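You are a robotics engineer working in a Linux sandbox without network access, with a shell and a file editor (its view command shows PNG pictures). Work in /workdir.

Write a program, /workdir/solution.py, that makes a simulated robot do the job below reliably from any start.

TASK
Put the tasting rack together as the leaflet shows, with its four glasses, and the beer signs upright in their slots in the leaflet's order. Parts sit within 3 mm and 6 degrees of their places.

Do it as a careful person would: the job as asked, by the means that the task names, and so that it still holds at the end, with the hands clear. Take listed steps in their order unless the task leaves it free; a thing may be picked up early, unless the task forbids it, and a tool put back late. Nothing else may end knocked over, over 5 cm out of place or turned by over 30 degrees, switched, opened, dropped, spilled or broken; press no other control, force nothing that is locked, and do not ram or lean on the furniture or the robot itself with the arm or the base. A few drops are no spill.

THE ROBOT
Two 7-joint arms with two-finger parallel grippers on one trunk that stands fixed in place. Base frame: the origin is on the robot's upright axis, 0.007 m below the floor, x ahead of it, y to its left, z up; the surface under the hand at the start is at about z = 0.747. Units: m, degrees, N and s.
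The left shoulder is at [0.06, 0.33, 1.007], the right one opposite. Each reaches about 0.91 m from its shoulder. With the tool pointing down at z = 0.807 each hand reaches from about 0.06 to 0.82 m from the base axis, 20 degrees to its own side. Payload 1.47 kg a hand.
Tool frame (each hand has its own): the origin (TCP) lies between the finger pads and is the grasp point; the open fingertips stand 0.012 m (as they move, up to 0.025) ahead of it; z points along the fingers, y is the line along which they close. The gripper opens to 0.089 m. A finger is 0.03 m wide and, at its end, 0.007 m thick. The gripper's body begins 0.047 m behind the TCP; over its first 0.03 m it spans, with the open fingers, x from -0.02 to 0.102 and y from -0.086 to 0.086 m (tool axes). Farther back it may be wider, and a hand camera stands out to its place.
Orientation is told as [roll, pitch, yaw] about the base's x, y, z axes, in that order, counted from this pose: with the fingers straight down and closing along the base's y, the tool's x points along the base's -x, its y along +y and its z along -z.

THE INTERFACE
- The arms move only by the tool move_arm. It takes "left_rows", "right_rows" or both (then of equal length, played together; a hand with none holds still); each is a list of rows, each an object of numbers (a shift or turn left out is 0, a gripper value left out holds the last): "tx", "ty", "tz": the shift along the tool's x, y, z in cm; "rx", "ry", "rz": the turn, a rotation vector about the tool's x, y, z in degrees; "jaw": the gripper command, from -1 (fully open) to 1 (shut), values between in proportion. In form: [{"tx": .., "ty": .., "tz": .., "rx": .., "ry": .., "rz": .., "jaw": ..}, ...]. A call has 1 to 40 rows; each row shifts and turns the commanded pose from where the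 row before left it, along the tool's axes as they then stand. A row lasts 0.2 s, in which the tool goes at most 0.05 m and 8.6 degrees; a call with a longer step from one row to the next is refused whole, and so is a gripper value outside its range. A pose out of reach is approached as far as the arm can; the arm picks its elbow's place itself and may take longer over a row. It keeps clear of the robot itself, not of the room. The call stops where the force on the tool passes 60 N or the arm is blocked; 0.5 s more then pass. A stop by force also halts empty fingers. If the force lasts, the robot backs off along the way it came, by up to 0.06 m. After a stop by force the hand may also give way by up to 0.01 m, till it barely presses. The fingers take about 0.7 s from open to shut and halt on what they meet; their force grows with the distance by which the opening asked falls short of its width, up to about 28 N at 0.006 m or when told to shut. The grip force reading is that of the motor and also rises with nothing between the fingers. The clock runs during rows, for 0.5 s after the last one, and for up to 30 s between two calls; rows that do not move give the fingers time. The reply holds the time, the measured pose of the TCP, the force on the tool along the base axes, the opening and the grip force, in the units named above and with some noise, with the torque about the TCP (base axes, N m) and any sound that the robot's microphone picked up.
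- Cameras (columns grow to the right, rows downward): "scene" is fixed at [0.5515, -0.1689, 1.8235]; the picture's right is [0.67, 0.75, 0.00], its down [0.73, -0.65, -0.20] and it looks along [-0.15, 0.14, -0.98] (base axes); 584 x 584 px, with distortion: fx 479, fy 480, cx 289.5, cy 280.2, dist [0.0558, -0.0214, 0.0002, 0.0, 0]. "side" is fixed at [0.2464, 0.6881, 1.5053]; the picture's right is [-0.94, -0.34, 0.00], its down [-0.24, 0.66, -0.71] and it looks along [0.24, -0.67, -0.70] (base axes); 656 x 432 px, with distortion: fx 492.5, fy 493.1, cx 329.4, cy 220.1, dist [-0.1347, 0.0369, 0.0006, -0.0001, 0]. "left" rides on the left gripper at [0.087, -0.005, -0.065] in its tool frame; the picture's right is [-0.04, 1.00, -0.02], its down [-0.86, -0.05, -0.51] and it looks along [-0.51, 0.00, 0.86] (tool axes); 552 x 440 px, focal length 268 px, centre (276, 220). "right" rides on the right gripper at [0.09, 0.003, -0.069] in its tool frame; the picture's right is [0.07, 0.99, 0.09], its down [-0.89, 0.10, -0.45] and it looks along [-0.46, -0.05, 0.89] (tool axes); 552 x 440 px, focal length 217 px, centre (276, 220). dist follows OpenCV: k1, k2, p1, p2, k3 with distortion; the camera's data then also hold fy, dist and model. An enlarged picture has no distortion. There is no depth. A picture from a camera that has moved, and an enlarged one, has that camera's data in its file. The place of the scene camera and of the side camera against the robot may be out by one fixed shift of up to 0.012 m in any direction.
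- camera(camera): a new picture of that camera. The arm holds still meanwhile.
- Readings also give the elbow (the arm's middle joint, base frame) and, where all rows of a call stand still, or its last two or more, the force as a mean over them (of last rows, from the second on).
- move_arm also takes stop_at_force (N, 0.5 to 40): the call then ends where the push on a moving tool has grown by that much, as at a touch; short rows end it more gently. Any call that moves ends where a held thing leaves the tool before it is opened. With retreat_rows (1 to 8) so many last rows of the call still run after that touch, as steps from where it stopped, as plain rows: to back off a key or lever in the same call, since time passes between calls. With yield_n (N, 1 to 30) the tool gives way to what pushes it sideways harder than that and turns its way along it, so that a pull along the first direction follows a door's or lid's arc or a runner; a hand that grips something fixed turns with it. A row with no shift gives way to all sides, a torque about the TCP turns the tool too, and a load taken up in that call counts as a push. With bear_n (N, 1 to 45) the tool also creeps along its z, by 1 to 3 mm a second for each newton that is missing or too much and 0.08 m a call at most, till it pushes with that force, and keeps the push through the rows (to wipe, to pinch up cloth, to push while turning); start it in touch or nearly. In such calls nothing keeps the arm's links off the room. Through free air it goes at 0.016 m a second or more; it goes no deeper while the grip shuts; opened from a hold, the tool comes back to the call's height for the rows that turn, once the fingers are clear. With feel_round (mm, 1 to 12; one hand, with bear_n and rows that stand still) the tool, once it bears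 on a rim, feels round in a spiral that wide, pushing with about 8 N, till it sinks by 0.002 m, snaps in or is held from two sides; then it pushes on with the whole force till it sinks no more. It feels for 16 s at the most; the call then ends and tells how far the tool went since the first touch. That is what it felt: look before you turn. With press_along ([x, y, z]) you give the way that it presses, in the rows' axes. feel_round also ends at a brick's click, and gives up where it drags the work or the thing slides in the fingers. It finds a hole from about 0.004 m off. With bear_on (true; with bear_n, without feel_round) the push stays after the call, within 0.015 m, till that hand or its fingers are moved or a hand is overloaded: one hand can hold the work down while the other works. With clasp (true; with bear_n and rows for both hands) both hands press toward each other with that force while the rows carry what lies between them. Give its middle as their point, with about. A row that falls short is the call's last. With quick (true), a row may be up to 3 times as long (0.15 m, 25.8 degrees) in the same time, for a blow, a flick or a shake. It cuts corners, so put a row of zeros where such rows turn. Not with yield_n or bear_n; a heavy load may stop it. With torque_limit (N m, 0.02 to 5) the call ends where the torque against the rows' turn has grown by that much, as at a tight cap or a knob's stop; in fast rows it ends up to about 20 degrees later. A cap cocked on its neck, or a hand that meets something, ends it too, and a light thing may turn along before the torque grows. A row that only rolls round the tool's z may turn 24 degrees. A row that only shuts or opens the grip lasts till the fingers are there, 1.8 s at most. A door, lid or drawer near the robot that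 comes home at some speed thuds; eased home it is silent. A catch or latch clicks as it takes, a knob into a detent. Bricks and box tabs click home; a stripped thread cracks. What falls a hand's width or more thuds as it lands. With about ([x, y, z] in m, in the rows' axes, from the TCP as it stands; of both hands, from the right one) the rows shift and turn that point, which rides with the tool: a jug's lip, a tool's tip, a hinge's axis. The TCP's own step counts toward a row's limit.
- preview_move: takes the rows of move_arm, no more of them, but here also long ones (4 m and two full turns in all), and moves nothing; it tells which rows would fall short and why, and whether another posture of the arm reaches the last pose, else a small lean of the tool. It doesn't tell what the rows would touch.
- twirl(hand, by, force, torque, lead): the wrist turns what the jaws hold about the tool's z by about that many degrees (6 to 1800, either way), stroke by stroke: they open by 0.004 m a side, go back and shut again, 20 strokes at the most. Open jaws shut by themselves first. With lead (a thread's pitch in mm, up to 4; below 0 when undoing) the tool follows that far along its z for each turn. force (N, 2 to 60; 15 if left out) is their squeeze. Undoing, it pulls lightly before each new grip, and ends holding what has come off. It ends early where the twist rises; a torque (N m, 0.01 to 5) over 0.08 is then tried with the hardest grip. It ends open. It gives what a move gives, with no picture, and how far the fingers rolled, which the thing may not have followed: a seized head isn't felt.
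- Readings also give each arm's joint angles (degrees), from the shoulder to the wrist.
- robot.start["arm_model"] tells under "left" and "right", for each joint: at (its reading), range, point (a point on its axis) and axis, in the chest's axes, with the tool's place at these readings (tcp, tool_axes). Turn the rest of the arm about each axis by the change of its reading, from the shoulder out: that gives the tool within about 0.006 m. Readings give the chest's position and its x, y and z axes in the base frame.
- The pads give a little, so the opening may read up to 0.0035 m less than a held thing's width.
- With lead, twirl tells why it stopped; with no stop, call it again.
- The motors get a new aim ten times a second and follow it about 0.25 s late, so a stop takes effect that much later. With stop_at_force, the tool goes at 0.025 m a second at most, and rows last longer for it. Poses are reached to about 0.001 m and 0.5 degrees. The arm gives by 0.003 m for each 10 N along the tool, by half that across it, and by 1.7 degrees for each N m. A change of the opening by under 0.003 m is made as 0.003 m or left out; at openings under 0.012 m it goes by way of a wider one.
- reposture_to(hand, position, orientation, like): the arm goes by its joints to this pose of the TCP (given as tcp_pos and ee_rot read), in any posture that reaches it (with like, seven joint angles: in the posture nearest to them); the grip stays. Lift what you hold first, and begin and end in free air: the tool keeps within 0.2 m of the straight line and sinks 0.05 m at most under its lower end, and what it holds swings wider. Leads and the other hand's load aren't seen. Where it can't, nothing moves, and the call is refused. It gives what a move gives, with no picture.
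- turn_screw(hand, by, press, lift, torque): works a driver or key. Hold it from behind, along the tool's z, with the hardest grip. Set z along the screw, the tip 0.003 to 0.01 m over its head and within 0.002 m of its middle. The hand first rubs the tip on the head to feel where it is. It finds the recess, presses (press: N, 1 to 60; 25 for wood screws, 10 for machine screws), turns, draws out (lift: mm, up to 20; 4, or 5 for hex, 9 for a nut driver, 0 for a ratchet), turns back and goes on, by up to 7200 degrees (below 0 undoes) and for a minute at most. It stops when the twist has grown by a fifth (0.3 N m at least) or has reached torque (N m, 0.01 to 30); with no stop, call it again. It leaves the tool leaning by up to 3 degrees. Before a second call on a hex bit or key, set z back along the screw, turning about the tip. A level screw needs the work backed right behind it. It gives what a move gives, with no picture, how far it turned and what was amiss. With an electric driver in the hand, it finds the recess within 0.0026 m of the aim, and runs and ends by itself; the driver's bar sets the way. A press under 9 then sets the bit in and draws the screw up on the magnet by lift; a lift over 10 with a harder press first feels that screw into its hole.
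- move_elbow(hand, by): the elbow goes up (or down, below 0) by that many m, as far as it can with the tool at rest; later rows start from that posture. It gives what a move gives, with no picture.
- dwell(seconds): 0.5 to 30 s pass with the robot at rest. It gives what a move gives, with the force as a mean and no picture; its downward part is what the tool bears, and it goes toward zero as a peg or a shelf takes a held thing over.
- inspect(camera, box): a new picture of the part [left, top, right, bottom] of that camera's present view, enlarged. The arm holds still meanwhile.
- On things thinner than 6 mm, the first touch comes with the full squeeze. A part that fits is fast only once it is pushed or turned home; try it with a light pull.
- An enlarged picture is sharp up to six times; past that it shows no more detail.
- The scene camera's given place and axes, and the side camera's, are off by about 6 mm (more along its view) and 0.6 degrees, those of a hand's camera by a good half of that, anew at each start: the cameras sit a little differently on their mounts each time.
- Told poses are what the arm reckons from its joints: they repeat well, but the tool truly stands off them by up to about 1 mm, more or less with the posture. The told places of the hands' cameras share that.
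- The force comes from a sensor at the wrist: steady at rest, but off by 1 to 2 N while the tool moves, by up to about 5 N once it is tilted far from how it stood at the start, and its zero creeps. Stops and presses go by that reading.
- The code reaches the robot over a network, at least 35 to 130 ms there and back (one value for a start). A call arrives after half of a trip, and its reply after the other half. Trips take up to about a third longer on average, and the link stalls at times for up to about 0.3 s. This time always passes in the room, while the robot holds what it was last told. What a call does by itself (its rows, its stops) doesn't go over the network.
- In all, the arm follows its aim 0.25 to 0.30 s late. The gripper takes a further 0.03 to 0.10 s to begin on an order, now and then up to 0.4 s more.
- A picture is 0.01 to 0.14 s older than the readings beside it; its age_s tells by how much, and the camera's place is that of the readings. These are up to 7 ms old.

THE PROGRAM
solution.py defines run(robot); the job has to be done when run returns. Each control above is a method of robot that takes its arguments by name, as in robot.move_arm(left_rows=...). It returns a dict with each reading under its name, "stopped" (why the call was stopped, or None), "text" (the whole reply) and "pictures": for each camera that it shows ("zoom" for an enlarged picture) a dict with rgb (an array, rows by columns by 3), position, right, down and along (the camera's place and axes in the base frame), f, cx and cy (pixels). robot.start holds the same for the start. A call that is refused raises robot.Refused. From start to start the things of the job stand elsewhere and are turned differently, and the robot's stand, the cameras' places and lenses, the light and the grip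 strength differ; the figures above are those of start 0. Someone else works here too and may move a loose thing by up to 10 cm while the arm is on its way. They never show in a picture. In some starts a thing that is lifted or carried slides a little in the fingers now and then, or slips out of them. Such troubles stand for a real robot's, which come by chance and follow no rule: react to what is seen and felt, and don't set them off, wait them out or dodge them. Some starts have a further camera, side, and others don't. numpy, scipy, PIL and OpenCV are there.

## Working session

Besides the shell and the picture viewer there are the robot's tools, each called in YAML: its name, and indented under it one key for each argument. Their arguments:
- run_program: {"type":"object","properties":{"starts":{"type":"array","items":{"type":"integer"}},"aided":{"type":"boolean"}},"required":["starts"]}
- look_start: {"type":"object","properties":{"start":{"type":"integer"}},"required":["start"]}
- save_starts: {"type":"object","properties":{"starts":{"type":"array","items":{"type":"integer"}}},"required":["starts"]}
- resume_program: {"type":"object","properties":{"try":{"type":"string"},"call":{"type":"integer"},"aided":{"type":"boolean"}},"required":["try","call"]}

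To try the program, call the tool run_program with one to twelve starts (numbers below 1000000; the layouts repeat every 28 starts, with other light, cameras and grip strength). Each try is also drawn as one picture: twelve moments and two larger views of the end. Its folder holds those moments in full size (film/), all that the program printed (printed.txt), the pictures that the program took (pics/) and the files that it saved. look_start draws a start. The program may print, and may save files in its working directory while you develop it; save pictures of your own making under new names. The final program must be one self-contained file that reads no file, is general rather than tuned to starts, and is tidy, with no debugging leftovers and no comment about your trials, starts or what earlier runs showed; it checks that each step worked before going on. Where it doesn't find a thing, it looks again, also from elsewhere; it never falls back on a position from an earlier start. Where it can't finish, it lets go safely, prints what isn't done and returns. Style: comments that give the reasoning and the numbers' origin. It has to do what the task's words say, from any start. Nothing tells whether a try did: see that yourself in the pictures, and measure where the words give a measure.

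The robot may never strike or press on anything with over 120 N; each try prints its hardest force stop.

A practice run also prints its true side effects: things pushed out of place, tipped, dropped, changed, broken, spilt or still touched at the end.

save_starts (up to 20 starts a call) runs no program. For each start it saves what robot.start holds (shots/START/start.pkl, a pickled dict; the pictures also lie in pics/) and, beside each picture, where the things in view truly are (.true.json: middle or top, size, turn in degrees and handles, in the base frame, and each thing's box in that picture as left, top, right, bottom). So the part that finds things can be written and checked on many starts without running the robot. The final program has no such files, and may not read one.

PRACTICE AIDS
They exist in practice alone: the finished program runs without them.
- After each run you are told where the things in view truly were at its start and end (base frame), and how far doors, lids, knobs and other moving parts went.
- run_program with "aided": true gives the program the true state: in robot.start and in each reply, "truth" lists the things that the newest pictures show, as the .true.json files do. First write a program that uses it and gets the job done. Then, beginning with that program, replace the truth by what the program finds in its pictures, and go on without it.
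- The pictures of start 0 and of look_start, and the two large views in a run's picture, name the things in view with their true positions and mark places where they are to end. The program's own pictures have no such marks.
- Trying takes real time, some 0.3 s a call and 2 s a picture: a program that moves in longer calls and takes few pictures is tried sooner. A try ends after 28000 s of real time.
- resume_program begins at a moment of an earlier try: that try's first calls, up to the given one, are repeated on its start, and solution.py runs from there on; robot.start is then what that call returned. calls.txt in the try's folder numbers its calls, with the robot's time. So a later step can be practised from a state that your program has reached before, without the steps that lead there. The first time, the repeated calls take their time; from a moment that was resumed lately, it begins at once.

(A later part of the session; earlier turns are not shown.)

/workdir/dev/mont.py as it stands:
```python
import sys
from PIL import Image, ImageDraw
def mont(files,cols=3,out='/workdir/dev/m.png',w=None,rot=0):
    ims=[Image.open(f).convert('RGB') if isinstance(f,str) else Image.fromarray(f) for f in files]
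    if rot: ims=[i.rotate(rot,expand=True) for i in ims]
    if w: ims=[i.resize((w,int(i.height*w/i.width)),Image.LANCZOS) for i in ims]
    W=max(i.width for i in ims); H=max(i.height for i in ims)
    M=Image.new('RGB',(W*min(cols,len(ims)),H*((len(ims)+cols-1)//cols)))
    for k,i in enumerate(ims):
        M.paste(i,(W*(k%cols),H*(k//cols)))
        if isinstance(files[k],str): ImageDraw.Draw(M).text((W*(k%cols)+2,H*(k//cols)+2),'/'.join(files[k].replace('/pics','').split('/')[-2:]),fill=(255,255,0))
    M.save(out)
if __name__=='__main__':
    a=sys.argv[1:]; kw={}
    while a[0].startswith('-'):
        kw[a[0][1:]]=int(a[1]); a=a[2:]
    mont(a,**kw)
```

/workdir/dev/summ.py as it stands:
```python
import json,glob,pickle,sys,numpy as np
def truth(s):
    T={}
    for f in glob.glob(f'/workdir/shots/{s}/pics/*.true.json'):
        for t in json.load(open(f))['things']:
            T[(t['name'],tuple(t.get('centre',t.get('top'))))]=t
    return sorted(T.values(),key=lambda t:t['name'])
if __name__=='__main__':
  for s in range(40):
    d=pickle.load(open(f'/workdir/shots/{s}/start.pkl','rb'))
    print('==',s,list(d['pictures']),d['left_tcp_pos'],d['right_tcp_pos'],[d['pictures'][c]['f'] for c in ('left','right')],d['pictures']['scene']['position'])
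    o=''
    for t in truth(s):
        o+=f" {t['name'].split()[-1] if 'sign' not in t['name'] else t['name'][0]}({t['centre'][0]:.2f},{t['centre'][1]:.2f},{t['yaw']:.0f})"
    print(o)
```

```bash
cd /workdir && cat src/j_*.py
```

```text
# ---------------------------------------------------------------------------
# Getting to know the table
# ---------------------------------------------------------------------------

HAND_MOUNT = spread(3, 3, 5, 0.4, 0.4, 0.4)            # the cameras' errors, as the manual gives them
SCENE_MOUNT = spread(8, 8, 14, 0.6, 0.6, 0.6)
WOBBLE = spread(0.4, 0.4, 0.4, 0.06, 0.06, 0.06)       # the true tool against the told one
# Where the table is looked over, in shares of its half depth and half width.
LOOKOUTS = ((0, 0.5), (0, -0.4), (0, 0.05), (-0.5, 0.65), (0.4, -0.6), (0.5, 0.6), (-0.5, -0.6), (-0.6, -0.05))


class Surveyor(Mover):
    """Finds the things, and gauges the cameras on the paddle."""

    def __init__(self, robot):
        super().__init__(robot)
        self.size = Size(0.98 * MM)
        self.leaflet = Body("leaflet", leaflet_shape(), Size())
        self.paddle = Body("paddle", paddle_shape(), self.size)
        self.block = Body("block", block_shape(), self.size)
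        self.rest = Body("rest", Shape(), Size())
        self.rail = Rail(self.size)
        self.uprights = [Upright(self.size) for _ in range(2)]
        self.signs = [Sign(self.size) for _ in STATIONS]
        self.glasses = [Glass(self.size) for _ in STATIONS]
        for part, (x, y, degrees) in zip(self.uprights + self.signs, STOCK):
            part.seat = Seat(self.block.at(x, y, 0, degrees), self.block)
        self.gauged = []

    @property
    def parts(self):
        return [*self.uprights, self.rail, *self.signs, *self.glasses]

    def carry_along(self, holder):
        """Put what sits in the block or on the paddle where that now is. Returns these parts."""
        riders = [part for part in self.parts if part.seat and part.seat.holder is holder]
        for part in riders:
            part.T = part.seat.T
        return riders

    # -- the cameras --------------------------------------------------------

    def gauge(self, view):
        """Add a picture of the paddle to those from which the cameras' true places are worked out."""
        fit([view], [self.paddle], {view.wobble: spread(7, 7, 9, 0.5, 0.5, 0.6)})
        share, count = support([view], self.paddle)
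        if share < 0.55 or count < 15:
            view.wobble.T = np.eye(4)
            return False
        self.gauged.append(view)
        priors = {self.paddle: spread(8, 8, 6, 0, 0, 2), self.size: 0.03}
        priors.update({mount: SCENE_MOUNT if camera == "scene" else HAND_MOUNT for camera, mount in self.rig.mounts.items()})
        priors.update({seen.wobble: WOBBLE for seen in self.gauged})
        fit(self.gauged, [self.paddle], priors, search=False)
        self.table_z = self.paddle.T[2, 3] - BOARD[2] * self.size.mm
        return True

    def find_furniture(self, views):
        self.leaflet.T, self.leaflet.size.mm = leaflet_guess(views, self.table_z)
        self.table = table_box(shaded(views, [self.leaflet]), self.table_z)

    def first_look(self, views):
        """Find the paddle while the cameras still disagree, so in each picture by itself."""
        self.find_furniture(views)
        self.known, self.gauged = [self.leaflet], []
        results = []
        for guess in self.wood_guesses(views, self.paddle, BOARD[2]):
            for view in views:
                trial = Body("paddle", self.paddle.shape, Size(self.size.mm), guess)
                fit([view], [trial], {trial: spread(12, 8, 0, 0, 0, 2), trial.size: 0.05})
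                share, count = support([view], trial)
                results.append((share * count / (count + 15), trial))
        _, trial = best_of(results)
        self.paddle.T, self.size.mm = trial.T, trial.size.mm
        self.known.append(self.paddle)
        return any([self.gauge(view) for view in views])

    def gauge_pose(self, arm, spin, outward, sideways):
        """A pose that looks at the paddle with about this turn and these tilts of the hand (degrees)."""
        rng = np.random.default_rng(0)
        options = []
        for along, slant, distance, twist, share in rng.uniform((-150, 5, 0.25, -30, 0.2), (150, 40, 0.36, 30, 1.1), (300, 5)):
            aim = self.paddle.at(along)[:3, 3]
            ahead = flat((0, 0, 0), arm.bearing(aim))
            tool = tool_pose(aim, yaw_of(ahead) + arm.outward * (spin + twist) * DEG,
                             apply(ahead, (sideways, -outward, 0)) * share * DEG)
            eye = distance * np.array([np.sin(slant * DEG), 0, -np.cos(slant * DEG)])
            tool = tool @ frame(eye - self.rig.brackets[arm.side][:3, 3])
            # The glasses are not known yet, so the fingers stay well above their height.
            if tool[2, 3] > self.table_z + 0.18 and tool[0, 3] > 0.25:
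                options.append((tool, abs(along) / 150 + abs(twist) / 60 - 2 * share))
        for tool, _ in cheapest_first(options, lambda option: option[1] + self.strain(arm, option[0])):
            if clearance(skin(hand_boxes(tool, OPEN)), self.obstacles()) > 0.045 and self.route(arm, tool):
                return tool
        return None

    def gauge_cameras(self):
        """Look at the paddle from all round: turns reveal a camera's offset across the tool, tilts along it.

        Returns whether the pictures agree, which they don't if the paddle was moved meanwhile.
        """
        missed = 0
        for arm in self.arms:
            poses = [(80, 0, 25), (150, 30, 0), (220, -15, 0), (290, 0, -25)]
            for pose in poses[::1 if arm.joints[6] < 0 else -1]:
                tool = self.gauge_pose(arm, *pose)
                if tool is not None:
                    self.travel(arm, tool)
                    missed += not self.gauge(self.rig.close_up(arm.side, self.paddle.corners()[:8], 0.01))
        return missed < 2 and all(norm(view.wobble.T[:3, 3]) < 0.002 and support([view], self.paddle)[0] > 0.45
                                  for view in self.gauged)

    # -- looking ------------------------------------------------------------

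    def look_at(self, arm, spot, radius, stands=LOW_STANDS):
        ring = np.array([flat(spot, degrees * DEG) @ (radius, 0, 0, 1) for degrees in range(0, 360, 30)])[:, :3]
        self.watch(arm, ring, [arm.other.command], need=10, stands=stands)
        return self.rig.picture(arm.side)

    def nearer_arm(self, spot):
        return min(self.arms, key=lambda arm: norm(spot - arm.shoulder))

    def look_over(self, lookout):
        spot = apply(self.table[0], self.table[1] * (*lookout, 0))
        return self.look_at(self.nearer_arm(spot), spot, 0.22, HIGH_STANDS)

    def search(self, name, find, views):
        """Try `find` on the pictures, and add new ones from elsewhere till it succeeds."""
        lookouts = list(LOOKOUTS[2:] + LOOKOUTS[:2])
        while not find(views[-6:]):
            if not lookouts:
                raise Mishap(f"the {name} cannot be found")
            views += [self.look_over(lookouts.pop(0)), self.look_over(lookouts.pop(0)), self.rig.picture("scene")]

    def settle(self, views, body, guess, *priors):
        """Fit a body from a guess, with each of the ever looser priors; a looser one has to fit clearly better.

        Returns the share of its edges that is confirmed, less if few are in sight.
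        """
        results = []
        for looseness, prior in enumerate(priors):
            body.T = guess
            fit(views, [body], {body: prior * body.SEEN}, self.others(body))
            share, count = support(views, body, self.others(body))
            results.append((share * count / (count + 6) - 0.08 * looseness, body.T))
        score, body.T = best_of(results)
        return score

    def wood_guesses(self, views, body, height):
        z = self.table_z + height * self.size.mm
        wood = wood_map(shaded(views, self.known), z, self.table)
        return [guess for _, guess in stamp_guesses(wood, body, z, 360 if body is self.paddle else 180)]

    def find_holder(self, views, holder):
        """Find the block or the paddle. Their holes, and what stands in these, tell which way round they lie."""
        bodies = [holder, *self.carry_along(holder)]
        self.known = self.others(*bodies)
        results = []
        for guess in self.wood_guesses(views, holder, BLOCK[2]):
            self.settle(views, holder, guess, spread(10, 10, 0, 0, 0, 3))
            for holder.T in (holder.T, holder.at(degrees=180)):
                self.carry_along(holder)
                shares = [support(views, body, bodies)[0] for body in bodies]
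                results.append(((shares[0] + np.mean(shares)) / 2, holder.T))
        score, holder.T = best_of(results)
        self.carry_along(holder)
        self.known += bodies
        return score > 0.55

    def find_rail(self, views):
        """It lies on a rest as thick as itself, or beside that, or aslant on it."""
        self.known = self.others(self.rail)
        score, self.rail.T = best_of((self.settle(views, self.rail, guess, spread(6, 6, 6, 6, 1.5, 1.5)), self.rail.T)
                                     for guess in self.wood_guesses(views, self.rail, 1.7 * RAIL[2])[:3])
        if score > 0.6:
            self.known.append(self.rail)
        return self.rail in self.known

    def map_rest(self, views):
        """Whatever further wood shows near the rail is its rest, which the fingers must spare."""
        z = self.table_z + RAIL[2] * MM
        wood = wood_map(shaded(views, self.known), z, self.table)
        cells = at_height(GROUND[::2, ::2][wood[::2, ::2] > 0.3], z)
        half = np.array([CELL / MM, CELL / MM, RAIL[2] / 2])
        self.rest.shape.keep_out = [(cell / MM - Z * half, half) for cell in cells if norm(cell - self.rail.T[:3, 3]) < 0.24]
        self.known.append(self.rest)

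    def bare_table(self, points):
        """Where on the table nothing stands that is known."""
        points = at_height(points[..., :2], self.table_z + 0.01)
        free = box_distance(points, self.table) < -0.01
        for box in self.obstacles(self.rest):
            free &= box_distance(points, box) > 0.012
        return free

    def find_glasses(self, views):
        """Find the glasses that are not known, standing anywhere on the table."""
        missing = [glass for glass in self.glasses if glass not in self.known]
        probe = Glass(self.size)
        guesses = scan_guesses(shaded(views, [self.leaflet]), probe, [shift(z=self.table_z)], self.table[0][:3, 3],
                               norm(self.table[1][:2]), self.bare_table, len(missing) + 4)
        results = [(self.settle(views, probe, guess, spread(3, 3, 0, 0, 0, 0)) + match, probe.T) for match, guess in guesses]
        for glass, (score, T) in zip(missing, distinct(results, len(missing), 0.045)):
            if score > 0.9:
                glass.T = T
                self.known.append(glass)
        return all(glass in self.known for glass in self.glasses)

    # -- parts that are not where they were ---------------------------------

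    def resting_guesses(self, views, part, middle, radius):
        """Frames in which the part may stand or lie round a spot, on the table or on the block or the paddle."""
        boards = [holder.solids()[0] for holder in (self.paddle, self.block)]

        def free(points):
            over = np.min([box_distance(at_height(points[..., :2], box[0][2, 3]), box) for box in boards], 0)
            return (over < 0.005 if raised else over > 0) & (box_distance(points, self.table) < 0)

        guesses = []
        for rest, raised in itertools.product(part.RESTS, (0.0, BOARD[2] * self.size.mm)):
            level = Z * (self.table_z + raised)
            poses = [part.resting(rest, level, degrees) for degrees in part.headings(rest)]
            guesses += scan_guesses(views, part, poses, middle, radius, free, 3)
        return [guess for _, guess in distinct(guesses, 8, 0.01, 30 * DEG)]

    def pictures_of(self, points, margin):
        return [self.rig.close_up(camera, points, margin) for camera in Rig.CAMERAS
                if in_sight(self.rig.sight(camera), points) > 0.5]

    def find_part(self, part, guesses, least):
        """Check the guesses in enlarged pictures, and take the best fit if it is good enough and is no other part."""
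        twins = [body.corners().mean(0) for body in self.known if body.name == part.name]
        results = [(least, part.T)]
        for guess in guesses:
            points = part.corners(guess)
            arm = self.nearer_arm(points.mean(0))
            self.watch(arm, points, [arm.other.command], inertia=2.0)
            views, up = self.pictures_of(points, 0.03), np.abs(guess[2, :3])
            self.settle(views, part, guess, spread(*(4 - 3.3 * up), *(0.5 + 5 * up)), spread(5, 5, 5, 9, 9, 9))
            score = self.settle(views, part, part.T, spread(1, 1, 1, 1.5, 1.5, 1.5))
            if all(norm(part.corners().mean(0) - twin) > 0.012 for twin in twins):
                results.append((score, part.T))
                if score > 0.78:
                    break
        score, part.T = best_of(results)
        if score > least:
            self.known.append(part)
        return score > least

    def locate(self, part, likely=()):
        """Find a part anew: where it is likely to be, then all round where it was, then all over the table."""
        middle, part.seat = at_height(part.T[:2, 3], self.table_z), None
        self.known = self.others(part)
        near = self.nearer_arm(middle)
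        wide = [self.look_at(arm, middle, 0.14) for arm in (near, near.other)] + [self.rig.picture("scene")]

        def find(views, middle, radius):
            if part is self.rail:
                return self.find_rail(views)
            return self.find_part(part, self.resting_guesses(views, part, middle, radius), 0.62)

        if not (self.find_part(part, [part.T], 0.7)
                or part in self.glasses and self.find_glasses(wide)
                or any(find(self.pictures_of(middle[None], radius + 0.03), middle, radius) for radius in (0.09, 0.2))
                or self.find_part(part, likely, 0.7)):
            self.search(part.name, lambda views: find(views[-3:], self.table[0][:3, 3], norm(self.table[1][:2])), wide)
        if part in self.signs and lean_of(part.T) > 30 * DEG:
            self.find_top(part)

    def find_top(self, sign):
        """A fallen sign is nearly square and looks the same either way up, but for its lettering."""
        middle = sign.corners().mean(0)
        arm = self.nearer_arm(middle)
        self.watch(arm, sign.corners(), [arm.other.command], need=10)
        views = [self.rig.close_up(arm.side, sign.corners())]
        _, sign.T = best_of((self.settle(views, sign, guess, sign.doubt()), sign.T) for guess in (sign.T, sign.rolled(90)))
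        if lettering_height(views[0], sign) < 0:
            sign.T = sign.rolled(180)

    # -- the leaflet --------------------------------------------------------

    def read_leaflet(self, camera, approach):
        """The colours of the signs in the drawing of the finished rack, from the handle on, or None."""
        panel = np.array([self.leaflet.at(x, y, 1)[:3, 3] for x in np.linspace(*PANEL[0], 8)[1:-1]
                          for y in np.linspace(*PANEL[1], 6)[1:-1]])
        if approach:
            arm = self.rig.arms[camera]
            self.watch(arm, panel, [arm.other.command], need=10)
        if in_sight(self.rig.sight(camera), panel) < 0.9:
            return None
        return drawn_signs(self.rig.close_up(camera, panel, 0.04), self.leaflet)

    def sign_colours(self, stands):
        """The four signs' colours in one picture, or None."""
        tops = np.array([sign.at(x, 0, 40)[:3, 3] for sign in self.signs for x in (-20, 20)])
        arm = self.nearer_arm(tops.mean(0))
        self.watch(arm, tops, [arm.other.command], need=10, stands=stands)
        view = self.rig.close_up(arm.side, tops, 0.05)
        self.settle([view], self.block, self.block.T, spread(2, 2, 0, 0, 0, 1))
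        self.carry_along(self.block)
        if min(self.settle([view], sign, sign.T, spread(0.7, 0.7, 0, 3, 0, 1.5)) for sign in self.signs) < 0.4:
            return None
        colours = [top_colour(view, sign, self.known) for sign in self.signs]
        return None if any(colour is None for colour in colours) else np.array(colours)

    def order_signs(self):
        """Sort the signs as drawn. The best pairing does not depend on a camera's colour cast or gain."""
        readers = [("scene", False), ("left", False), ("right", False), ("left", True), ("right", True)]
        for reader, stands in zip(2 * readers, itertools.cycle((LOW_STANDS, HIGH_STANDS))):
            drawn = self.read_leaflet(*reader)
            if drawn is None:
                continue
            seen = self.sign_colours(stands)
            if seen is None:
                self.find_stock([self.rig.picture(camera) for camera in Rig.CAMERAS])
                continue
            likeness = tints(drawn) @ tints(seen).T
            (first, order), (second, _) = sorted(((likeness[range(4), order].sum(), order)
                                                  for order in itertools.permutations(range(4))), reverse=True)[:2]
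            if first > 0.88 and first - second > 0.1:   # 1 for a perfect match
                self.signs = [self.signs[k] for k in order]
                return
        raise Mishap("the signs cannot be matched with the leaflet")

    def find_stock(self, views):
        """Find the block, and any upright or sign that is not in its slot there."""
        self.search("block", lambda newest: self.find_holder(newest, self.block), views)
        for part in self.carry_along(self.block):
            share, count = support(views[-6:], part, self.known)
            if share < 0.3 and count > 10:
                self.locate(part)

    def survey(self):
        views = list(self.rig.first.values())
        for arm in self.arms:
            self.untwist(arm)
        for _ in range(3):
            self.search("paddle", self.first_look, views)
            if self.gauge_cameras():
                break
            views = [self.rig.picture(camera) for camera in Rig.CAMERAS]
        views += [*map(self.look_over, LOOKOUTS[:2]), self.rig.picture("scene")]
        self.find_furniture(views[-6:])
        self.find_stock(views)
        self.search("rail", self.find_rail, views)
        self.map_rest(views[-6:])
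        self.search("fourth glass", self.find_glasses, views)
        self.order_signs()
```

```bash
cd /workdir && cat src/l_*.py; cat dev/dbg.py dev/build.sh dev/ed.py dev/s.py
```

```text
# ---------------------------------------------------------------------------
# The job
# ---------------------------------------------------------------------------

# A hole has 1.3 mm of play, so after two misses the aim is varied in such steps (mm): mostly along
# the pads, where the hand's own camera judges worst.
NUDGES = ((0, 0), (0, 0), (1.3, 0), (-1.3, 0), (0, 1), (0, -1), (2.5, 0), (-2.5, 0))
CLOSE = spread(0.6, 0.6, 0.5, 0.6, 0.6, 0.6)           # a part that is right where it is expected


class Assembler(Surveyor):
    def __init__(self, robot):
        super().__init__(robot)
        self.strayed = set()                            # the paddle or the block, once it was missed
        self.places = {}                                # where each part belongs

    # -- measuring ----------------------------------------------------------

    def close_ups(self, points, margin, holder):
        """Pictures of the points from the hands, nearest first, each lined up on the holder if there is one."""
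        def distance(arm):
            return norm(self.rig.sight(arm.side).T[:3, 3] - points.mean(0))

        # A camera's aim is good to about 0.15 degrees: too little from afar, unless it can be lined up.
        views = [self.rig.close_up(arm.side, points, margin) for arm in sorted(self.arms, key=distance)
                 if in_sight(self.rig.sight(arm.side), points) > 0.2 and distance(arm) < (0.8 if holder else 0.42)]
        if holder:
            self.follow_holder(views, holder)
        return views

    def line_up(self, views, holder, prior):
        """Fit the holder, and each picture's own small error. Returns how well each picture then agrees."""
        fit(views, [holder], {holder: prior}, self.known)
        # The rail hides much of the paddle, but its own edges then tie the pictures together.
        rails = {part: spread(0.7, 0.7, 0.3, 0.3, 0.1, 0.2) for part in self.carry_along(holder) if part is self.rail}
        for view in views:
            fit([view], [holder, *rails], {view.wobble: 2 * WOBBLE}, self.known)
        priors = {holder: spread(1.5, 1.5, 0, 0, 0, 0.4), **rails, **{view.wobble: WOBBLE for view in views}}
        fit(views, [holder, *rails], priors, self.known, search=False)
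        shares = [support([view], body, self.known) for view in views for body in (holder, *rails)]
        self.carry_along(holder)
        return shares

    def follow_holder(self, views, holder):
        """Measure where the paddle or the block lies now: they are loose, and a touch may shift them."""
        before = holder.T
        still, nudged, pushed = (spread(mm, mm, 0, 0, 0, mm / 3) for mm in (0.6, 3, 7))
        for prior, least in ((still, 0.72), (nudged, 0.72), (pushed, 0.72), (still, 0.55)):
            if all(share > least or count < 12 for share, count in self.line_up(views, holder, prior)):
                return
            holder.T = before
            for view in views:
                view.wobble.T = np.eye(4)
        self.carry_along(holder)
        self.strayed.add(holder)
        raise Mishap(f"the {holder.name} is not where it was")

    def measure(self, views, part, *loose):
        expected = part.T
        if self.settle(views, part, expected, np.minimum(loose[0], CLOSE), *loose) < 0.45:
            part.T = expected
            raise Mishap(f"the {part.name} is not where it should be")

    # -- handling -----------------------------------------------------------

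    def over(self, tool, part):
        """The pose above a hold, in the plane of the pads, at which the hand can open fully."""
        way = unit(Z - tool[2, 1] * tool[:3, 1])
        points, boxes = skin(hand_boxes(tool, OPEN) + finger_boxes(tool, OPEN / 2)), self.obstacles(part)
        heights = np.arange(0.045, 0.12, 0.012)
        return frame(way * next((h for h in heights if clearance(points + h * way, boxes) > 0.004), heights[-1])) @ tool

    def pick(self, arm, part, grasp):
        self.travel(arm, self.over(part.T @ grasp.T, part), OPEN)
        views = self.close_ups(part.corners(), 0.04, part.seat and part.seat.holder)
        self.measure(views, part, part.doubt())
        goal = part.T @ grasp.T
        above = self.over(goal, part)
        self.go(arm, straight(arm.command, above, 0.005) + [above] * 3, grasp.width + 2 * grasp.room)
        if grasp.low and lean_of(part.T) > 80 * DEG:
            # A flat part is only a few mm thick, so the surface is felt for. The tips advance as they close.
            arm.follow(straight(above, shift(z=-0.008) @ goal, 0.003), stop_at_force=3)
            advance = (fingertip(grasp.width) - fingertip(arm.width)) * -goal[2, 2]
            blocked, goal = arm.tool[2, 3] > goal[2, 3] + 0.002, shift(z=advance + 0.0006) @ arm.tool
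            self.go(arm, [goal])
        else:
            blocked = arm.follow(straight(above, goal, 0.004), stop_at_force=6) and arm.tool[2, 3] > goal[2, 3] + 0.003
        if blocked:
            raise Mishap(f"the fingers met something on their way to the {part.name}")
        self.go(arm, [arm.command] * 3, 0.0)
        if not -0.005 < arm.width - grasp.width < 0.005 or arm.width < 0.0012:
            raise Mishap(f"the fingers closed to {arm.width / MM:.0f} mm on the {part.name}")
        arm.load, arm.in_hand, part.seat = part, inverse(arm.tool) @ part.T, None
        goal = arm.command
        if arm.follow(straight(goal, shift(z=part.DEPTH * self.size.mm / 2 + 0.014) @ goal, 0.005), stop_at_force=20):
            arm.follow(straight(arm.command, goal, 0.003) if arm.load else [], stop_at_force=20)
            arm.load = None
            raise Mishap(f"the {part.name} did not come up")

    def aim(self, arm, part, seat):
        """Measure the held part against its hole, and bring it over that. Returns the tool's pose at the seat."""
        for _ in range(3):
            views = self.close_ups(np.r_[part.corners(), part.corners(seat.T)], 0.025, seat.holder)
            # Between the pads it can only slide in their plane and swing about the closing line.
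            closing = np.abs(arm.in_hand[1, :3])
            slid = spread(*(4 - 3.4 * closing), *(0.8 + 5 * closing))
            self.measure(views, part, slid, 2.5 * slid)
            arm.in_hand = inverse(arm.tool) @ part.T
            home = seat.T @ inverse(arm.in_hand)
            if norm(home[:2, 3] - arm.tool[:2, 3]) < 0.004 and norm(six_of(inverse(home) @ arm.tool)[3:]) < 3 * DEG:
                break
            hover = part.hovering(home)
            self.go(arm, straight(arm.command, hover, 0.004) + [hover])
        return home

    def insert(self, arm, part, seat):
        """Lower the part into its hole. It needs no push, so at any touch it is lifted and aimed anew."""
        self.travel(arm, shift(z=0.01) @ part.hovering(seat.T) @ inverse(arm.in_hand))   # it may slide down on the way
        self.watch(arm.other, part.with_hole(seat), [arm.command], across=0.5, inertia=1.5)
        for along, across in NUDGES:
            home = self.aim(arm, part, seat)
            home = frame((along * np.cross(home[:3, 1], Z) + across * home[:3, 1]) * MM) @ home
            hover = part.hovering(home)
            self.go(arm, straight(arm.command, hover, 0.004) + [hover])
            arm.follow(straight(hover, shift(z=-0.0015) @ home, 0.002), stop_at_force=5)
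            if not arm.load:
                raise Mishap(f"the {part.name} slipped out of the fingers")
            if part.T[2, 3] - seat.T[2, 3] < 0.002:
                return
            self.go(arm, straight(arm.command, hover, 0.005))
        raise Mishap(f"the {part.name} does not go in")

    def lower(self, arm, distance):
        """Lower the hand till what it holds touches."""
        arm.follow(straight(arm.command, shift(z=-distance) @ arm.command, 0.003), stop_at_force=3)

    def put(self, arm, part, seat):
        if seat.holder:
            self.insert(arm, part, seat)
        else:
            self.travel(arm, shift(z=0.025) @ seat.T @ inverse(arm.in_hand))
            self.lower(arm, 0.032)
        self.let_go(arm, part)

    def let_go(self, arm, part):
        """Open a little, as neighbours may stand close, rise, and open fully."""
        arm.load = None
        self.go(arm, [arm.command] * 3, arm.width + 2 * LET_GO + 0.002)
        self.go(arm, straight(arm.command, shift(z=0.01) @ self.over(arm.command, part), 0.01))
        self.go(arm, [arm.command] * 3, OPEN)

    def inspect(self, part, seat):
        self.measure(self.close_ups(part.corners(), 0.025, seat.holder), part, spread(1.5, 1.5, 2, 2, 2, 2))
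        if seat.holder and part.sits_in(seat):
            part.seat = Seat(part.T, seat.holder)

    def bring(self, part, leg):
        _, arm, grasp, part.T, seat = leg
        origin = part.seat or Seat(part.T)
        take, arrival = self.over(part.T @ grasp.T, part), part.hovering(seat.T) @ grasp.T
        self.watch(arm.other, part.with_hole(seat), arm.sweep(arm.command, take) + arm.sweep(take, arrival), across=0.5)
        self.pick(arm, part, grasp)
        try:
            self.put(arm, part, seat)
        finally:
            # A part that could not be fitted goes back: into its slot, or else just onto that place.
            for back in (origin, Seat(origin.T)):
                with contextlib.suppress(Mishap):
                    if arm.load:
                        self.put(arm, part, back)
        self.inspect(part, seat)

    def free_hands(self):
        """Set down whatever is still held, and get the fingers out from among the things."""
        for arm in self.arms:
            part = arm.load
            if part:
                self.lower(arm, part.corners()[:, 2].min() - self.table_z + 0.01)
            if arm.width < OPEN - 0.003:
                with contextlib.suppress(Mishap):
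                    self.let_go(arm, part)

    def install(self, part, seat, lost=False):
        """Bring a part into its seat. After a mishap the things are found anew, wherever they now are."""
        self.places[part] = seat
        failures, origin = collections.Counter(), part.T
        for _ in range(12):
            leg = None
            try:
                for holder in list(self.strayed):
                    self.find_again(holder)
                if lost:
                    self.locate(part, [origin, seat.T])
                    lost = False
                if part.sits_in(seat):
                    part.seat = Seat(part.T, seat.holder)
                    return
                leg, origin = Planner(self, part, failures).first_leg(seat), part.T
                self.bring(part, leg)
            except Mishap as mishap:
                print(f"Looking again: {mishap}.")
                self.free_hands()
                lost = True
                if leg:
                    failures[leg.arm, leg.grasp.kind] += 0.4
        raise Mishap(f"the {part.name} could not be fitted")

    def find_again(self, holder):
        middle = at_height(holder.T[:2, 3], self.table_z)
        views = [self.look_at(self.nearer_arm(middle), middle, 0.22, HIGH_STANDS), self.rig.picture("scene")]
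        self.search(holder.name, lambda newest: self.find_holder(newest, holder), views)
        self.strayed.remove(holder)

    # -- the leaflet's steps ------------------------------------------------

    def assemble(self):
        """Uprights, rail, signs, glasses. Far places come first, so that near ones can serve as stops."""
        paddle = self.paddle

        def far_first(places):
            return sorted(places, key=lambda place: -norm(place[1].T[:3, 3] - self.block.T[:3, 3]))

        mortises = [Seat(paddle.at(x, RACK_Y, 0, 90), paddle) for x in (-MORTISE_X, MORTISE_X)]
        for upright, seat in far_first(zip(self.uprights, mortises)):
            self.install(upright, seat)
        first, second = (upright.at(z=UPRIGHT[2] + RAIL[2])[:3, 3] for upright in self.uprights)
        self.install(self.rail, Seat(flat((first + second) / 2, np.arctan2(*(second - first)[1::-1])), paddle))
        for sign, seat in far_first(zip(self.signs, [Seat(paddle.at(x, SLOT_Y), paddle) for x in STATIONS])):
            self.install(sign, seat)
        for glass, x in zip(self.glasses, STATIONS):
            hole = self.rail.at(x)
            self.install(glass, Seat(flat([*hole[:2, 3], paddle.T[2, 3]], yaw_of(hole)), paddle))

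    def review(self):
        """Draw both hands well back and look the rack over; whatever is not seen in its place is seen to."""
        for arm in self.arms:
            self.watch(arm, self.paddle.corners()[:8], [arm.other.command], stands=HIGH_STANDS)
        views = self.close_ups(np.concatenate([part.corners() for part in self.parts]), 0.02, self.paddle)
        seen = {part: support(views, part, self.known) for part in self.parts}
        amiss = [part for part, (share, count) in seen.items() if share < 0.4 and count > 12]
        for part in amiss:
            self.install(part, self.places[part], lost=True)
        return not amiss

    def unfinished(self):
        return [part.name for part in self.parts
                if not (part.seat and part in self.places and part.sits_in(self.places[part]))]


def run(robot):
    job = Assembler(robot)
    try:
        job.survey()
        job.assemble()
        if not job.review():
            job.review()
    except (Mishap, robot.Refused) as mishap:
        print(f"Giving up: {mishap}.")
    finally:
        job.free_hands()
    missing = job.unfinished()
    print(f"Not in place: {', '.join(missing)}." if missing else "The rack is complete.")

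import pickle,time,traceback,sys
np.set_printoptions(precision=3,suppress=True,linewidth=200)
LOG=open('log.txt','w'); REC=[]; ST=dict(truth=[],t=0,n=0,J=None)
def log(*a): print('%4d %5.0f'%(ST['n'],ST['t']),*a,file=LOG,flush=True)
def mmdeg(T):
    s=six_of(T); return np.round(np.r_[s[:3]/MM,s[3:]/DEG],1)
def camname(v): return [c for c,m in ST['J'].rig.mounts.items() if m is v.mount][0]
def pack(v):
    if 'pack' not in v._derived: v._derived['pack']=cv2.imencode('.png',v.rgb)[1]
    return dict(rgb=v._derived['pack'],told=v.told,focal=v.focal,centre=v.centre,dist=v.distortion,cam=camname(v),wobble=v.wobble.T,screens=v.screens)
class Spy:
    def __init__(s,r): s._r=r; s.start=r.start; s.Refused=r.Refused
    def __getattr__(s,n):
        f=getattr(s._r,n)
        def g(**k):
            ST['n']+=1; r=f(**k)
            if 'time' in r: ST['t']=r['time']; ST['last']=r
            if r.get('truth') and n in('camera','inspect'): ST['truth']=[t for t in ST['truth'] if ST.get('tn')==ST['n']-1]+r['truth']; ST['tn']=ST['n']
            return r
        return g
def edge(a):
    J=ST['J']
    if J.table is None: return 0
    l=apply(inverse(J.table[0]),a.posture.centres[2:]); return -(np.maximum(l[:,0]-J.table[1][0],np.abs(l[:,1])-J.table[1][1])+a.posture.radii[2:]).max()/MM
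_f=Arm.follow
def follow(self,poses,width=None,**o):
    r=_f(self,poses,width,**o); p=Posture(self.shoulder,self.tool); L=ST['last']
    log('   ',self.side[0],len(poses),np.round(self.tool[:3,3],4),'e',mmdeg(inverse(poses[-1])@self.tool)[:3],'w%.1f'%(self.width/MM),'F',self.force,'M',L[self.side+'_wrist_torque'],'spin %.0f'%(p.spin/DEG),'elb %.0f'%((self.posture.elbow-p.elbow)[1]*self.outward/MM),'edge %.0f'%edge(self),'j3 %.0f'%self.joints[2],'gap %.0f'%(self.posture.gap(self.other.posture)/MM),o or '',(r or '')[:70],[l for l in L['text'].split('\n') if 'sound' in l or 'heard' in l] or '')
    return r
Arm.follow=follow
def bodies_of(J): return [J.leaflet,J.paddle,J.block,J.rest,J.rail,*J.uprights,*J.signs,*J.glasses]
def snap(tag,views,**k):
    J=ST['J']; B=bodies_of(J)
    REC.append(dict(tag=tag,n=ST['n'],views=[pack(v) for v in views],T=[b.T for b in B],known=[b in J.known for b in B],mounts={c:m.T for c,m in J.rig.mounts.items()},size=J.size.mm,lsize=J.leaflet.size.mm,table=J.table,table_z=J.table_z,truth=ST['truth'],**{a:(B.index(b) if isinstance(b,Body) else b) for a,b in k.items()}))
def terr(b):
    c=b.corners(); c=(c.min(0)+c.max(0))/2
    T=[t for t in ST['truth'] if t['name'].endswith(b.name)]
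    return min((np.round((c-t['centre'])/MM,1) for t in T),key=norm) if T else ''
def wrapm(cls,name,pre=None,post=None):
    f=getattr(cls,name)
    def g(self,*a,**k):
        c=pre(self,*a,**k) if pre else None
        r=f(self,*a,**k)
        if post: post(self,c,r,*a,**k)
        return r
    setattr(cls,name,g)
def sup(J,views,b): return [(camname(v)[0],'%.2f/%d'%support([v],b,J.known)) for v in views]
def pre_m(J,views,part,*loose): snap('measure',views,part=part,prior=loose); return part.T
wrapm(Assembler,'measure',pre_m,lambda J,T,r,views,part,*a: log('  measure#%d'%(len(REC)-1),part.name,mmdeg(inverse(T)@part.T),sup(J,views,part),terr(part)))
def pre_h(J,views,h): snap('holder',views,part=h); return h.T
wrapm(Assembler,'follow_holder',pre_h,lambda J,T,r,views,h: log('  '+h.name+'#%d'%(len(REC)-1),mmdeg(inverse(T)@h.T)[[0,1,5]],sup(J,views,h),[mmdeg(v.wobble.T)[:3] for v in views]))
wrapm(Planner,'first_leg',None,lambda P,c,r,seat: log('PLAN',P.part.name,'%.2f'%r.cost,r.arm.side,'w%.0f'%(r.grasp.width/MM),r.grasp.kind,np.round(r.grasp.T[:3,3]/MM),'from',r.source[:3,3],'to',r.seat.T[:3,3],r.seat.holder and r.seat.holder.name,'RELAY'*int(norm(r.seat.T[:3,3]-seat.T[:3,3])>0.002)))
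wrapm(Assembler,'inspect',None,lambda J,c,r,part,seat: log('SITS',part.name,mmdeg(inverse(seat.T)@part.T),bool(part.seat)))
wrapm(Arm,'reposture',None,lambda a,c,r,q: log('    repost',a.side[0],q,a.joints,a.tool[:3,3]))
_st=Surveyor.settle
def settle(J,views,body,guess,*priors):
    if ST.get('fp') and len(priors)==2: body.T=guess; snap('guess',views,part=body,prior=priors)
    r=_st(J,views,body,guess,*priors)
    if ST.get('fp') and len(priors)==1: log('   guess#%d'%(len(REC)-1),'%.2f'%r,body.T[:3,3],'lean %.0f'%(lean_of(body.T)/DEG),sup(J,views,body),terr(body))
    return r
Surveyor.settle=settle
wrapm(Surveyor,'find_part',lambda J,*a:ST.update(fp=1),lambda J,c,r,p,*a:(ST.update(fp=0),log('find_part',r,p.name,p.T[:3,3])))
wrapm(Surveyor,'resting_guesses',lambda J,v,p,*a:snap('resting',v,part=p,args=a),lambda J,c,r,v,p,*a:log('resting#%d'%(len(REC)-1),a))
for n in ('find_holder','find_rail','find_glasses','first_look'):
    wrapm(Surveyor,n,lambda J,v,*a,n=n,**k:snap(n,v,**({'part':a[0],'args':a[1:]} if a else {})),lambda J,c,r,v,*a,n=n,**k: log(n+'#%d'%(len(REC)-1),r,len(v),(a[0].name,a[0].T[:3,3],'lean %.0f'%(lean_of(a[0].T)/DEG),sup(J,v,a[0]),terr(a[0])) if a else ''))
wrapm(Surveyor,'read_leaflet',None,lambda J,c,r,*a: log('leaflet',a,None if r is None else np.round(r).tolist()))
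wrapm(Surveyor,'sign_colours',None,lambda J,c,r,*a: log('colours',None if r is None else np.round(r).tolist()))
_ds=drawn_signs
def drawn_signs(v,l): snap('leaflet',[v]); return _ds(v,l)
_lh=lettering_height
def lettering_height(v,s): snap('lettering',[v],part=s); r=_lh(v,s); log('lettering#%d'%(len(REC)-1),r); return r
wrapm(Surveyor,'gauge_cameras',None,lambda J,c,r: log('gauged',r,len(J.gauged),'size %.4f z %.4f'%(J.size.mm/MM,J.table_z),'wob',np.max([np.abs(mmdeg(v.wobble.T)) for v in J.gauged],0)))
wrapm(Mover,'__init__',lambda J,r: ST.update(J=J))
wrapm(Assembler,'review',None,lambda J,c,r: log('review',r))
wrapm(Mishap,'__init__',lambda m,*a: log('MISHAP',*a))
def verdict(robot):
    J=ST['J']; TR={}
    for c in ('scene','left','right'):
        for t in robot.camera(camera=c).get('truth') or []: TR[t['name'],tuple(t['centre'])]=t
    TR=list(TR.values()); P=[t for t in TR if 'paddle' in t['name']]
    if not P: return 'no truth'
    mm=J.size.mm; yaw=yaw_of(J.paddle.T); U=[t['centre'] for t in TR if 'upright' in t['name']]
    if len(U)==2: yaw+=wrap(np.arctan2(*np.subtract(*U)[1::-1])-yaw,np.pi)
    F=flat([*P[0]['centre'][:2],P[0]['foot_top_z'][1]],yaw)@shift(x=-41*mm)
    if len(U)==2:
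        d=apply(inverse(F),np.mean(U,0))-np.array([0,RACK_Y,21])*mm
        if norm(d)<0.003: F=F@shift(*d[:2])
    want={'upright':[(x,RACK_Y,21) for x in(-MORTISE_X,MORTISE_X)],'rail':[(0,RACK_Y,48.1)],'sign':[(x,SLOT_Y,12.4) for x in STATIONS],'glass':[(x,RACK_Y,47.3) for x in STATIONS]}
    out=[]; order=''; ok=abs(wrap(yaw/DEG-P[0]['yaw'],180))<2
    for n,W in want.items():
        C=[t for t in TR if t['name'].endswith(n)]; e=[]
        for w in W:
            if not C: e.append(999); continue
            d=[norm(apply(inverse(F),t['centre'])-np.array(w)*mm)/MM for t in C]; t=C[int(np.argmin(d))]
            e.append(round(min(d),1)); ok&=t['tilt']<=5
            if n=='sign': order+=t['name'][0]+('/%d'%t['tilt'] if t['tilt'] else '')
        out.append(n[0]+str(e)); ok&=max(e)<3
    return ('OK ' if ok else 'BAD ')+order+' '+' '.join(out).replace('np.float64','')
_run=run
def run(robot):
    t0=time.process_time()
    try: _run(Spy(robot))
    except Exception as e:
        log(traceback.format_exc()); print('CRASH',repr(e))
    log('cpu',time.process_time()-t0)
    pickle.dump(REC,open('rec.pkl','wb'))
    v=verdict(robot); log('VERDICT',v); print(v)
#!/bin/bash
# usage: dev/build.sh [extra files appended]
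cd /workdir; cat src/[a-z]_*.py "$@" > solution.py; python3 -m py_compile solution.py && wc -l solution.py
def sub(name,*pairs):
    import glob
    p=glob.glob(f'/workdir/src/{name}_*.py')[0] if len(name)==1 else name
    s=open(p).read()
    for a,b in zip(pairs[::2],pairs[1::2]):
        if isinstance(a,tuple):
            i=s.index(a[0]); j=s.index(a[1],i+1) if a[1] else len(s); s=s[:i]+b+s[j:]
        else:
            assert s.count(a)==1,(name,s.count(a),a); s=s.replace(a,b)
    open(p,'w').write(s)
# summary of a batch
import glob,sys,re
for d in sorted(glob.glob('/workdir/runs/%03d_*'%int(sys.argv[1])),key=lambda d:int(d.split('start')[1])):
    try: L=open(d+'/log.txt').read().split('\n')
    except Exception: print(d,'no log'); continue
    ins=[l for l in L if "'stop_at_force': 5" in l]; miss=[l.split()[0] for l in ins if abs(float(re.search(r'e \[(.*?)\]',l).group(1).split()[2]))>3.5]
    f=lambda k,g: g([float(m) for l in L for m in re.findall(' '+k+r' (-?\d+)',l)] or [0])
    print(d.split('start')[1],'|',L[-2][:11],L[-2][19:28],'ins',len(ins),'miss',miss,'edge',f('edge',min),'gap',f('gap',min),'elb',f('elb',max),'relay',sum('RELAY' in l for l in L),[l[:4]+l[17:60] for l in L if 'MISHAP' in l][:6])
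```

```bash
cd /workdir && python3 dev/s.py 17; ls runs | tr '\n' ' '; cat dev/lib.py; grep -h MISHAP runs/*/log.txt | cut -c1-120 | sort | uniq -c | sort -rn | head -40
```

```text
3 |  279   511  OK brgy u ins 12 miss ['67'] edge 81.0 gap 31.0 elb 28.0 relay 0 [' 212 no free way for the left hand', ' 247 no free way for the left hand']
6 |  249   470  OK bygr u ins 11 miss [] edge -34.0 gap 26.0 elb 179.0 relay 0 []
7 |  266   479  OK bygr u ins 12 miss [] edge 84.0 gap 46.0 elb 58.0 relay 1 ['  94 no hand can bring the rail to its place']
8 |  243   431  OK bygr u ins 12 miss ['159'] edge 64.0 gap 38.0 elb 96.0 relay 0 []
13 |  240   439  OK bygr u ins 11 miss [] edge -10.0 gap 33.0 elb 39.0 relay 0 []
18 |  235   430  OK bygr u ins 11 miss [] edge 41.0 gap 35.0 elb 39.0 relay 0 []
19 |  275   481  OK bygr u ins 12 miss [] edge 39.0 gap 27.0 elb 50.0 relay 0 ['  73 the fingers closed to 18 mm on the rail']
23 |  885  1477  BAD bbbb  ins 0 miss [] edge -9.0 gap 30.0 elb 44.0 relay 0 ['  47 the left arm stopped: stopped in row 12 (l', ' 145 no hand can bring the upright to its place', ' 267 the right arm stopped: stopped in row 8 (r', ' 361 no hand can bring the upright to its place', ' 393 the right arm stopped: stopped in row 4 (r', ' 416 the right arm stopped: stopped in row 11 (']
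24 |  250   462  OK bygr u ins 12 miss [] edge 68.0 gap 30.0 elb 47.0 relay 1 []
25 |  274   494  OK bygr u ins 13 miss [] edge 50.0 gap 32.0 elb 55.0 relay 2 []
26 |  241   453  OK bygr u ins 11 miss [] edge 53.0 gap 39.0 elb 30.0 relay 0 []
27 |  230   409  OK bygr u ins 11 miss [] edge 80.0 gap 31.0 elb 46.0 relay 0 []
003_start0 004_start0 005_start0 006_start1 007_start36 008_start0 008_start13 009_start0 009_start13 010_start4 011_start4 012_start4 013_start1 013_start10 013_start11 013_start2 013_start6 013_start9 014_start0 014_start12 014_start14 014_start15 014_start16 014_start17 014_start19 014_start20 014_start21 014_start22 014_start5 014_start8 015_start19 015_start20 016_start20 016_start8 017_start13 017_start18 017_start19 017_start23 017_start24 017_start25 017_start26 017_start27 017_start3 017_start6 017_start7 017_start8 import glob,pickle,sys,json,time
sys.path.insert(0,'/workdir/dev')
from mont import mont
from summ import truth
from rect import loadpic
for _f in sorted(glob.glob('/workdir/src/[a-z]_*.py')): exec(compile(open(_f).read(),_f,'exec'))
np.set_printoptions(precision=4,suppress=True,linewidth=160)
def draw(view,bodies,others=(),gam=0.7,up=1):
    im=(255*(view.rgb/255.)**gam).astype(np.uint8)
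    if up>1: im=cv2.resize(im,None,fx=up,fy=up,interpolation=cv2.INTER_CUBIC)
    for b in bodies:
        e=Edges(view,b,[*bodies,*others],12)
        for p,m in zip(e.pixels,e.matched()):
            q=((p+0.5)*up-0.5)*16
            cv2.circle(im,(int(q[0]),int(q[1])),18,(0,255,0) if m else (255,0,0),-1,cv2.LINE_AA,4)
    return im
def mmdeg(T):
    s=six_of(T); return np.round(np.r_[s[:3]/MM,s[3:]/DEG],2)
def tool_of(r,h): return frame(r[h+'_tcp_pos'],Rotation.from_euler('xyz',r[h+'_ee_rot'],degrees=True).as_matrix())@FINGERS_DOWN
def start_views(s,cams=('left','right','scene')):
    d=pickle.load(open(f'/workdir/shots/{s}/start.pkl','rb')); V=[]
    for c in cams:
        scr=[]
        for h in ('left','right'):
            T=tool_of(d,h); S=np.array(d['arm_model'][h]['point'][0])+d['chest position']
            scr+=finger_boxes(T,OPEN)+palm_boxes(T)+([] if h==c else camera_boxes(T)+Posture(S,T,np.array(d[h+'_elbow'])).boxes())
        V.append(View(d['pictures'][c],Error(),screens=scr))
    return V
def unpack(p,mounts):
    T=p['told']; pic=dict(rgb=p['rgb'],position=T[:3,3],right=T[:3,0],down=T[:3,1],along=T[:3,2],f=p['focal'][0],fy=p['focal'][1],cx=p['centre'][0]+.5,cy=p['centre'][1]+.5,dist=p['dist'])
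    v=View(pic,mounts[p['cam']],Error(p['wobble']),p['screens']); v.cam=p['cam']; return v
class _R: Refused=Exception; start=pickle.load(open('/workdir/shots/0/start.pkl','rb'))
def bodies_of(J): return [J.leaflet,J.paddle,J.block,J.rest,J.rail,*J.uprights,*J.signs,*J.glasses]
def rundir(n): return sorted(glob.glob('/workdir/runs/%03d_*'%int(n) if '_' not in str(n) else '/workdir/runs/%03d_start%s'%(int(n.split('_')[0]),n.split('_')[1])))[0]
def recs(n): return pickle.load(open(rundir(n)+'/rec.pkl','rb'))
def restore(r):
    J=Assembler(_R); B=bodies_of(J); J.size.mm=r['size']; J.leaflet.size.mm=r['lsize']; J.table=r['table']; J.table_z=r['table_z']
    for b,T in zip(B,r['T']): b.T=T
    J.known=[b for b,k in zip(B,r['known']) if k]
    for c,T in r['mounts'].items(): J.rig.mounts[c].T=T
    V=[unpack(dict(p,rgb=cv2.imdecode(p['rgb'],1)),J.rig.mounts) for p in r['views']]
    return J,V,(B[r['part']] if 'part' in r else None)
      1  885  1477 MISHAP the upright could not be fitted
      1  885  1477 MISHAP the upright cannot be found
      1  801  2551 MISHAP the sign could not be fitted
      1  801  2551 MISHAP the sign cannot be found
      1  771  2364 MISHAP the sign cannot be found
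      1  743  2200 MISHAP no hand can bring the sign to its place
      1  739  2190 MISHAP no hand can bring the sign to its place
      1  735  2180 MISHAP no hand can bring the sign to its place
      1  731  2171 MISHAP no hand can bring the sign to its place
      1  725  2135 MISHAP the sign cannot be found
      1  721  1167 MISHAP no hand can bring the upright to its place
      1  699  1965 MISHAP no hand can bring the sign to its place
      1  694  1926 MISHAP no hand can bring the sign to its place
      1  684  1889 MISHAP no hand can bring the sign to its place
      1  676  1822 MISHAP the sign cannot be found
      1  676  1131 MISHAP the right arm stopped: stopped in row 8 (right hand): the arm was blocked; the commanded pose is now t
      1  645  1666 MISHAP the fingers closed to 0 mm on the sign
      1  600  1549 MISHAP the sign cannot be found
      1  574  1400 MISHAP no hand can bring the sign to its place
      1  568   922 MISHAP the right arm stopped: stopped in row 8 (right hand): the arm was blocked; the commanded pose is now t
      1  468  1189 MISHAP the right arm stopped: it ended elsewhere
      1  466  1184 MISHAP the right arm stopped: it ended elsewhere
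      1  449  1158 MISHAP the paddle is not where it was
      1  440   727 MISHAP the right arm stopped: stopped in row 6 (right hand): the arm was blocked (forearm on something outsid
      1  427   718 MISHAP the right arm stopped: stopped in row 6 (right hand): the arm was blocked (forearm on something outsid
      1  416   707 MISHAP the right arm stopped: stopped in row 11 (right hand): the arm was blocked (forearm on something outsi
      1  393   686 MISHAP the right arm stopped: stopped in row 4 (right hand): the arm was blocked; the commanded pose is now t
      1  378   995 MISHAP the sign cannot be found
      1  361   657 MISHAP no hand can bring the upright to its place
      1  340   819 MISHAP the sign does not go in
      1  267   516 MISHAP the right arm stopped: stopped in row 8 (right hand): the arm was blocked (forearm on something outsid
      1  247   457 MISHAP no free way for the left hand
      1  241   610 MISHAP the sign cannot be found
      1  212   394 MISHAP no free way for the left hand
      1  208   446 MISHAP the sign does not go in
      1  185   294 MISHAP the glass is not where it should be
      1  175   271 MISHAP the paddle is not where it was
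      1  155   312 MISHAP no hand can bring the sign to its place
      1  145   266 MISHAP no hand can bring the upright to its place
      1  137   276 MISHAP the sign does not go in
```

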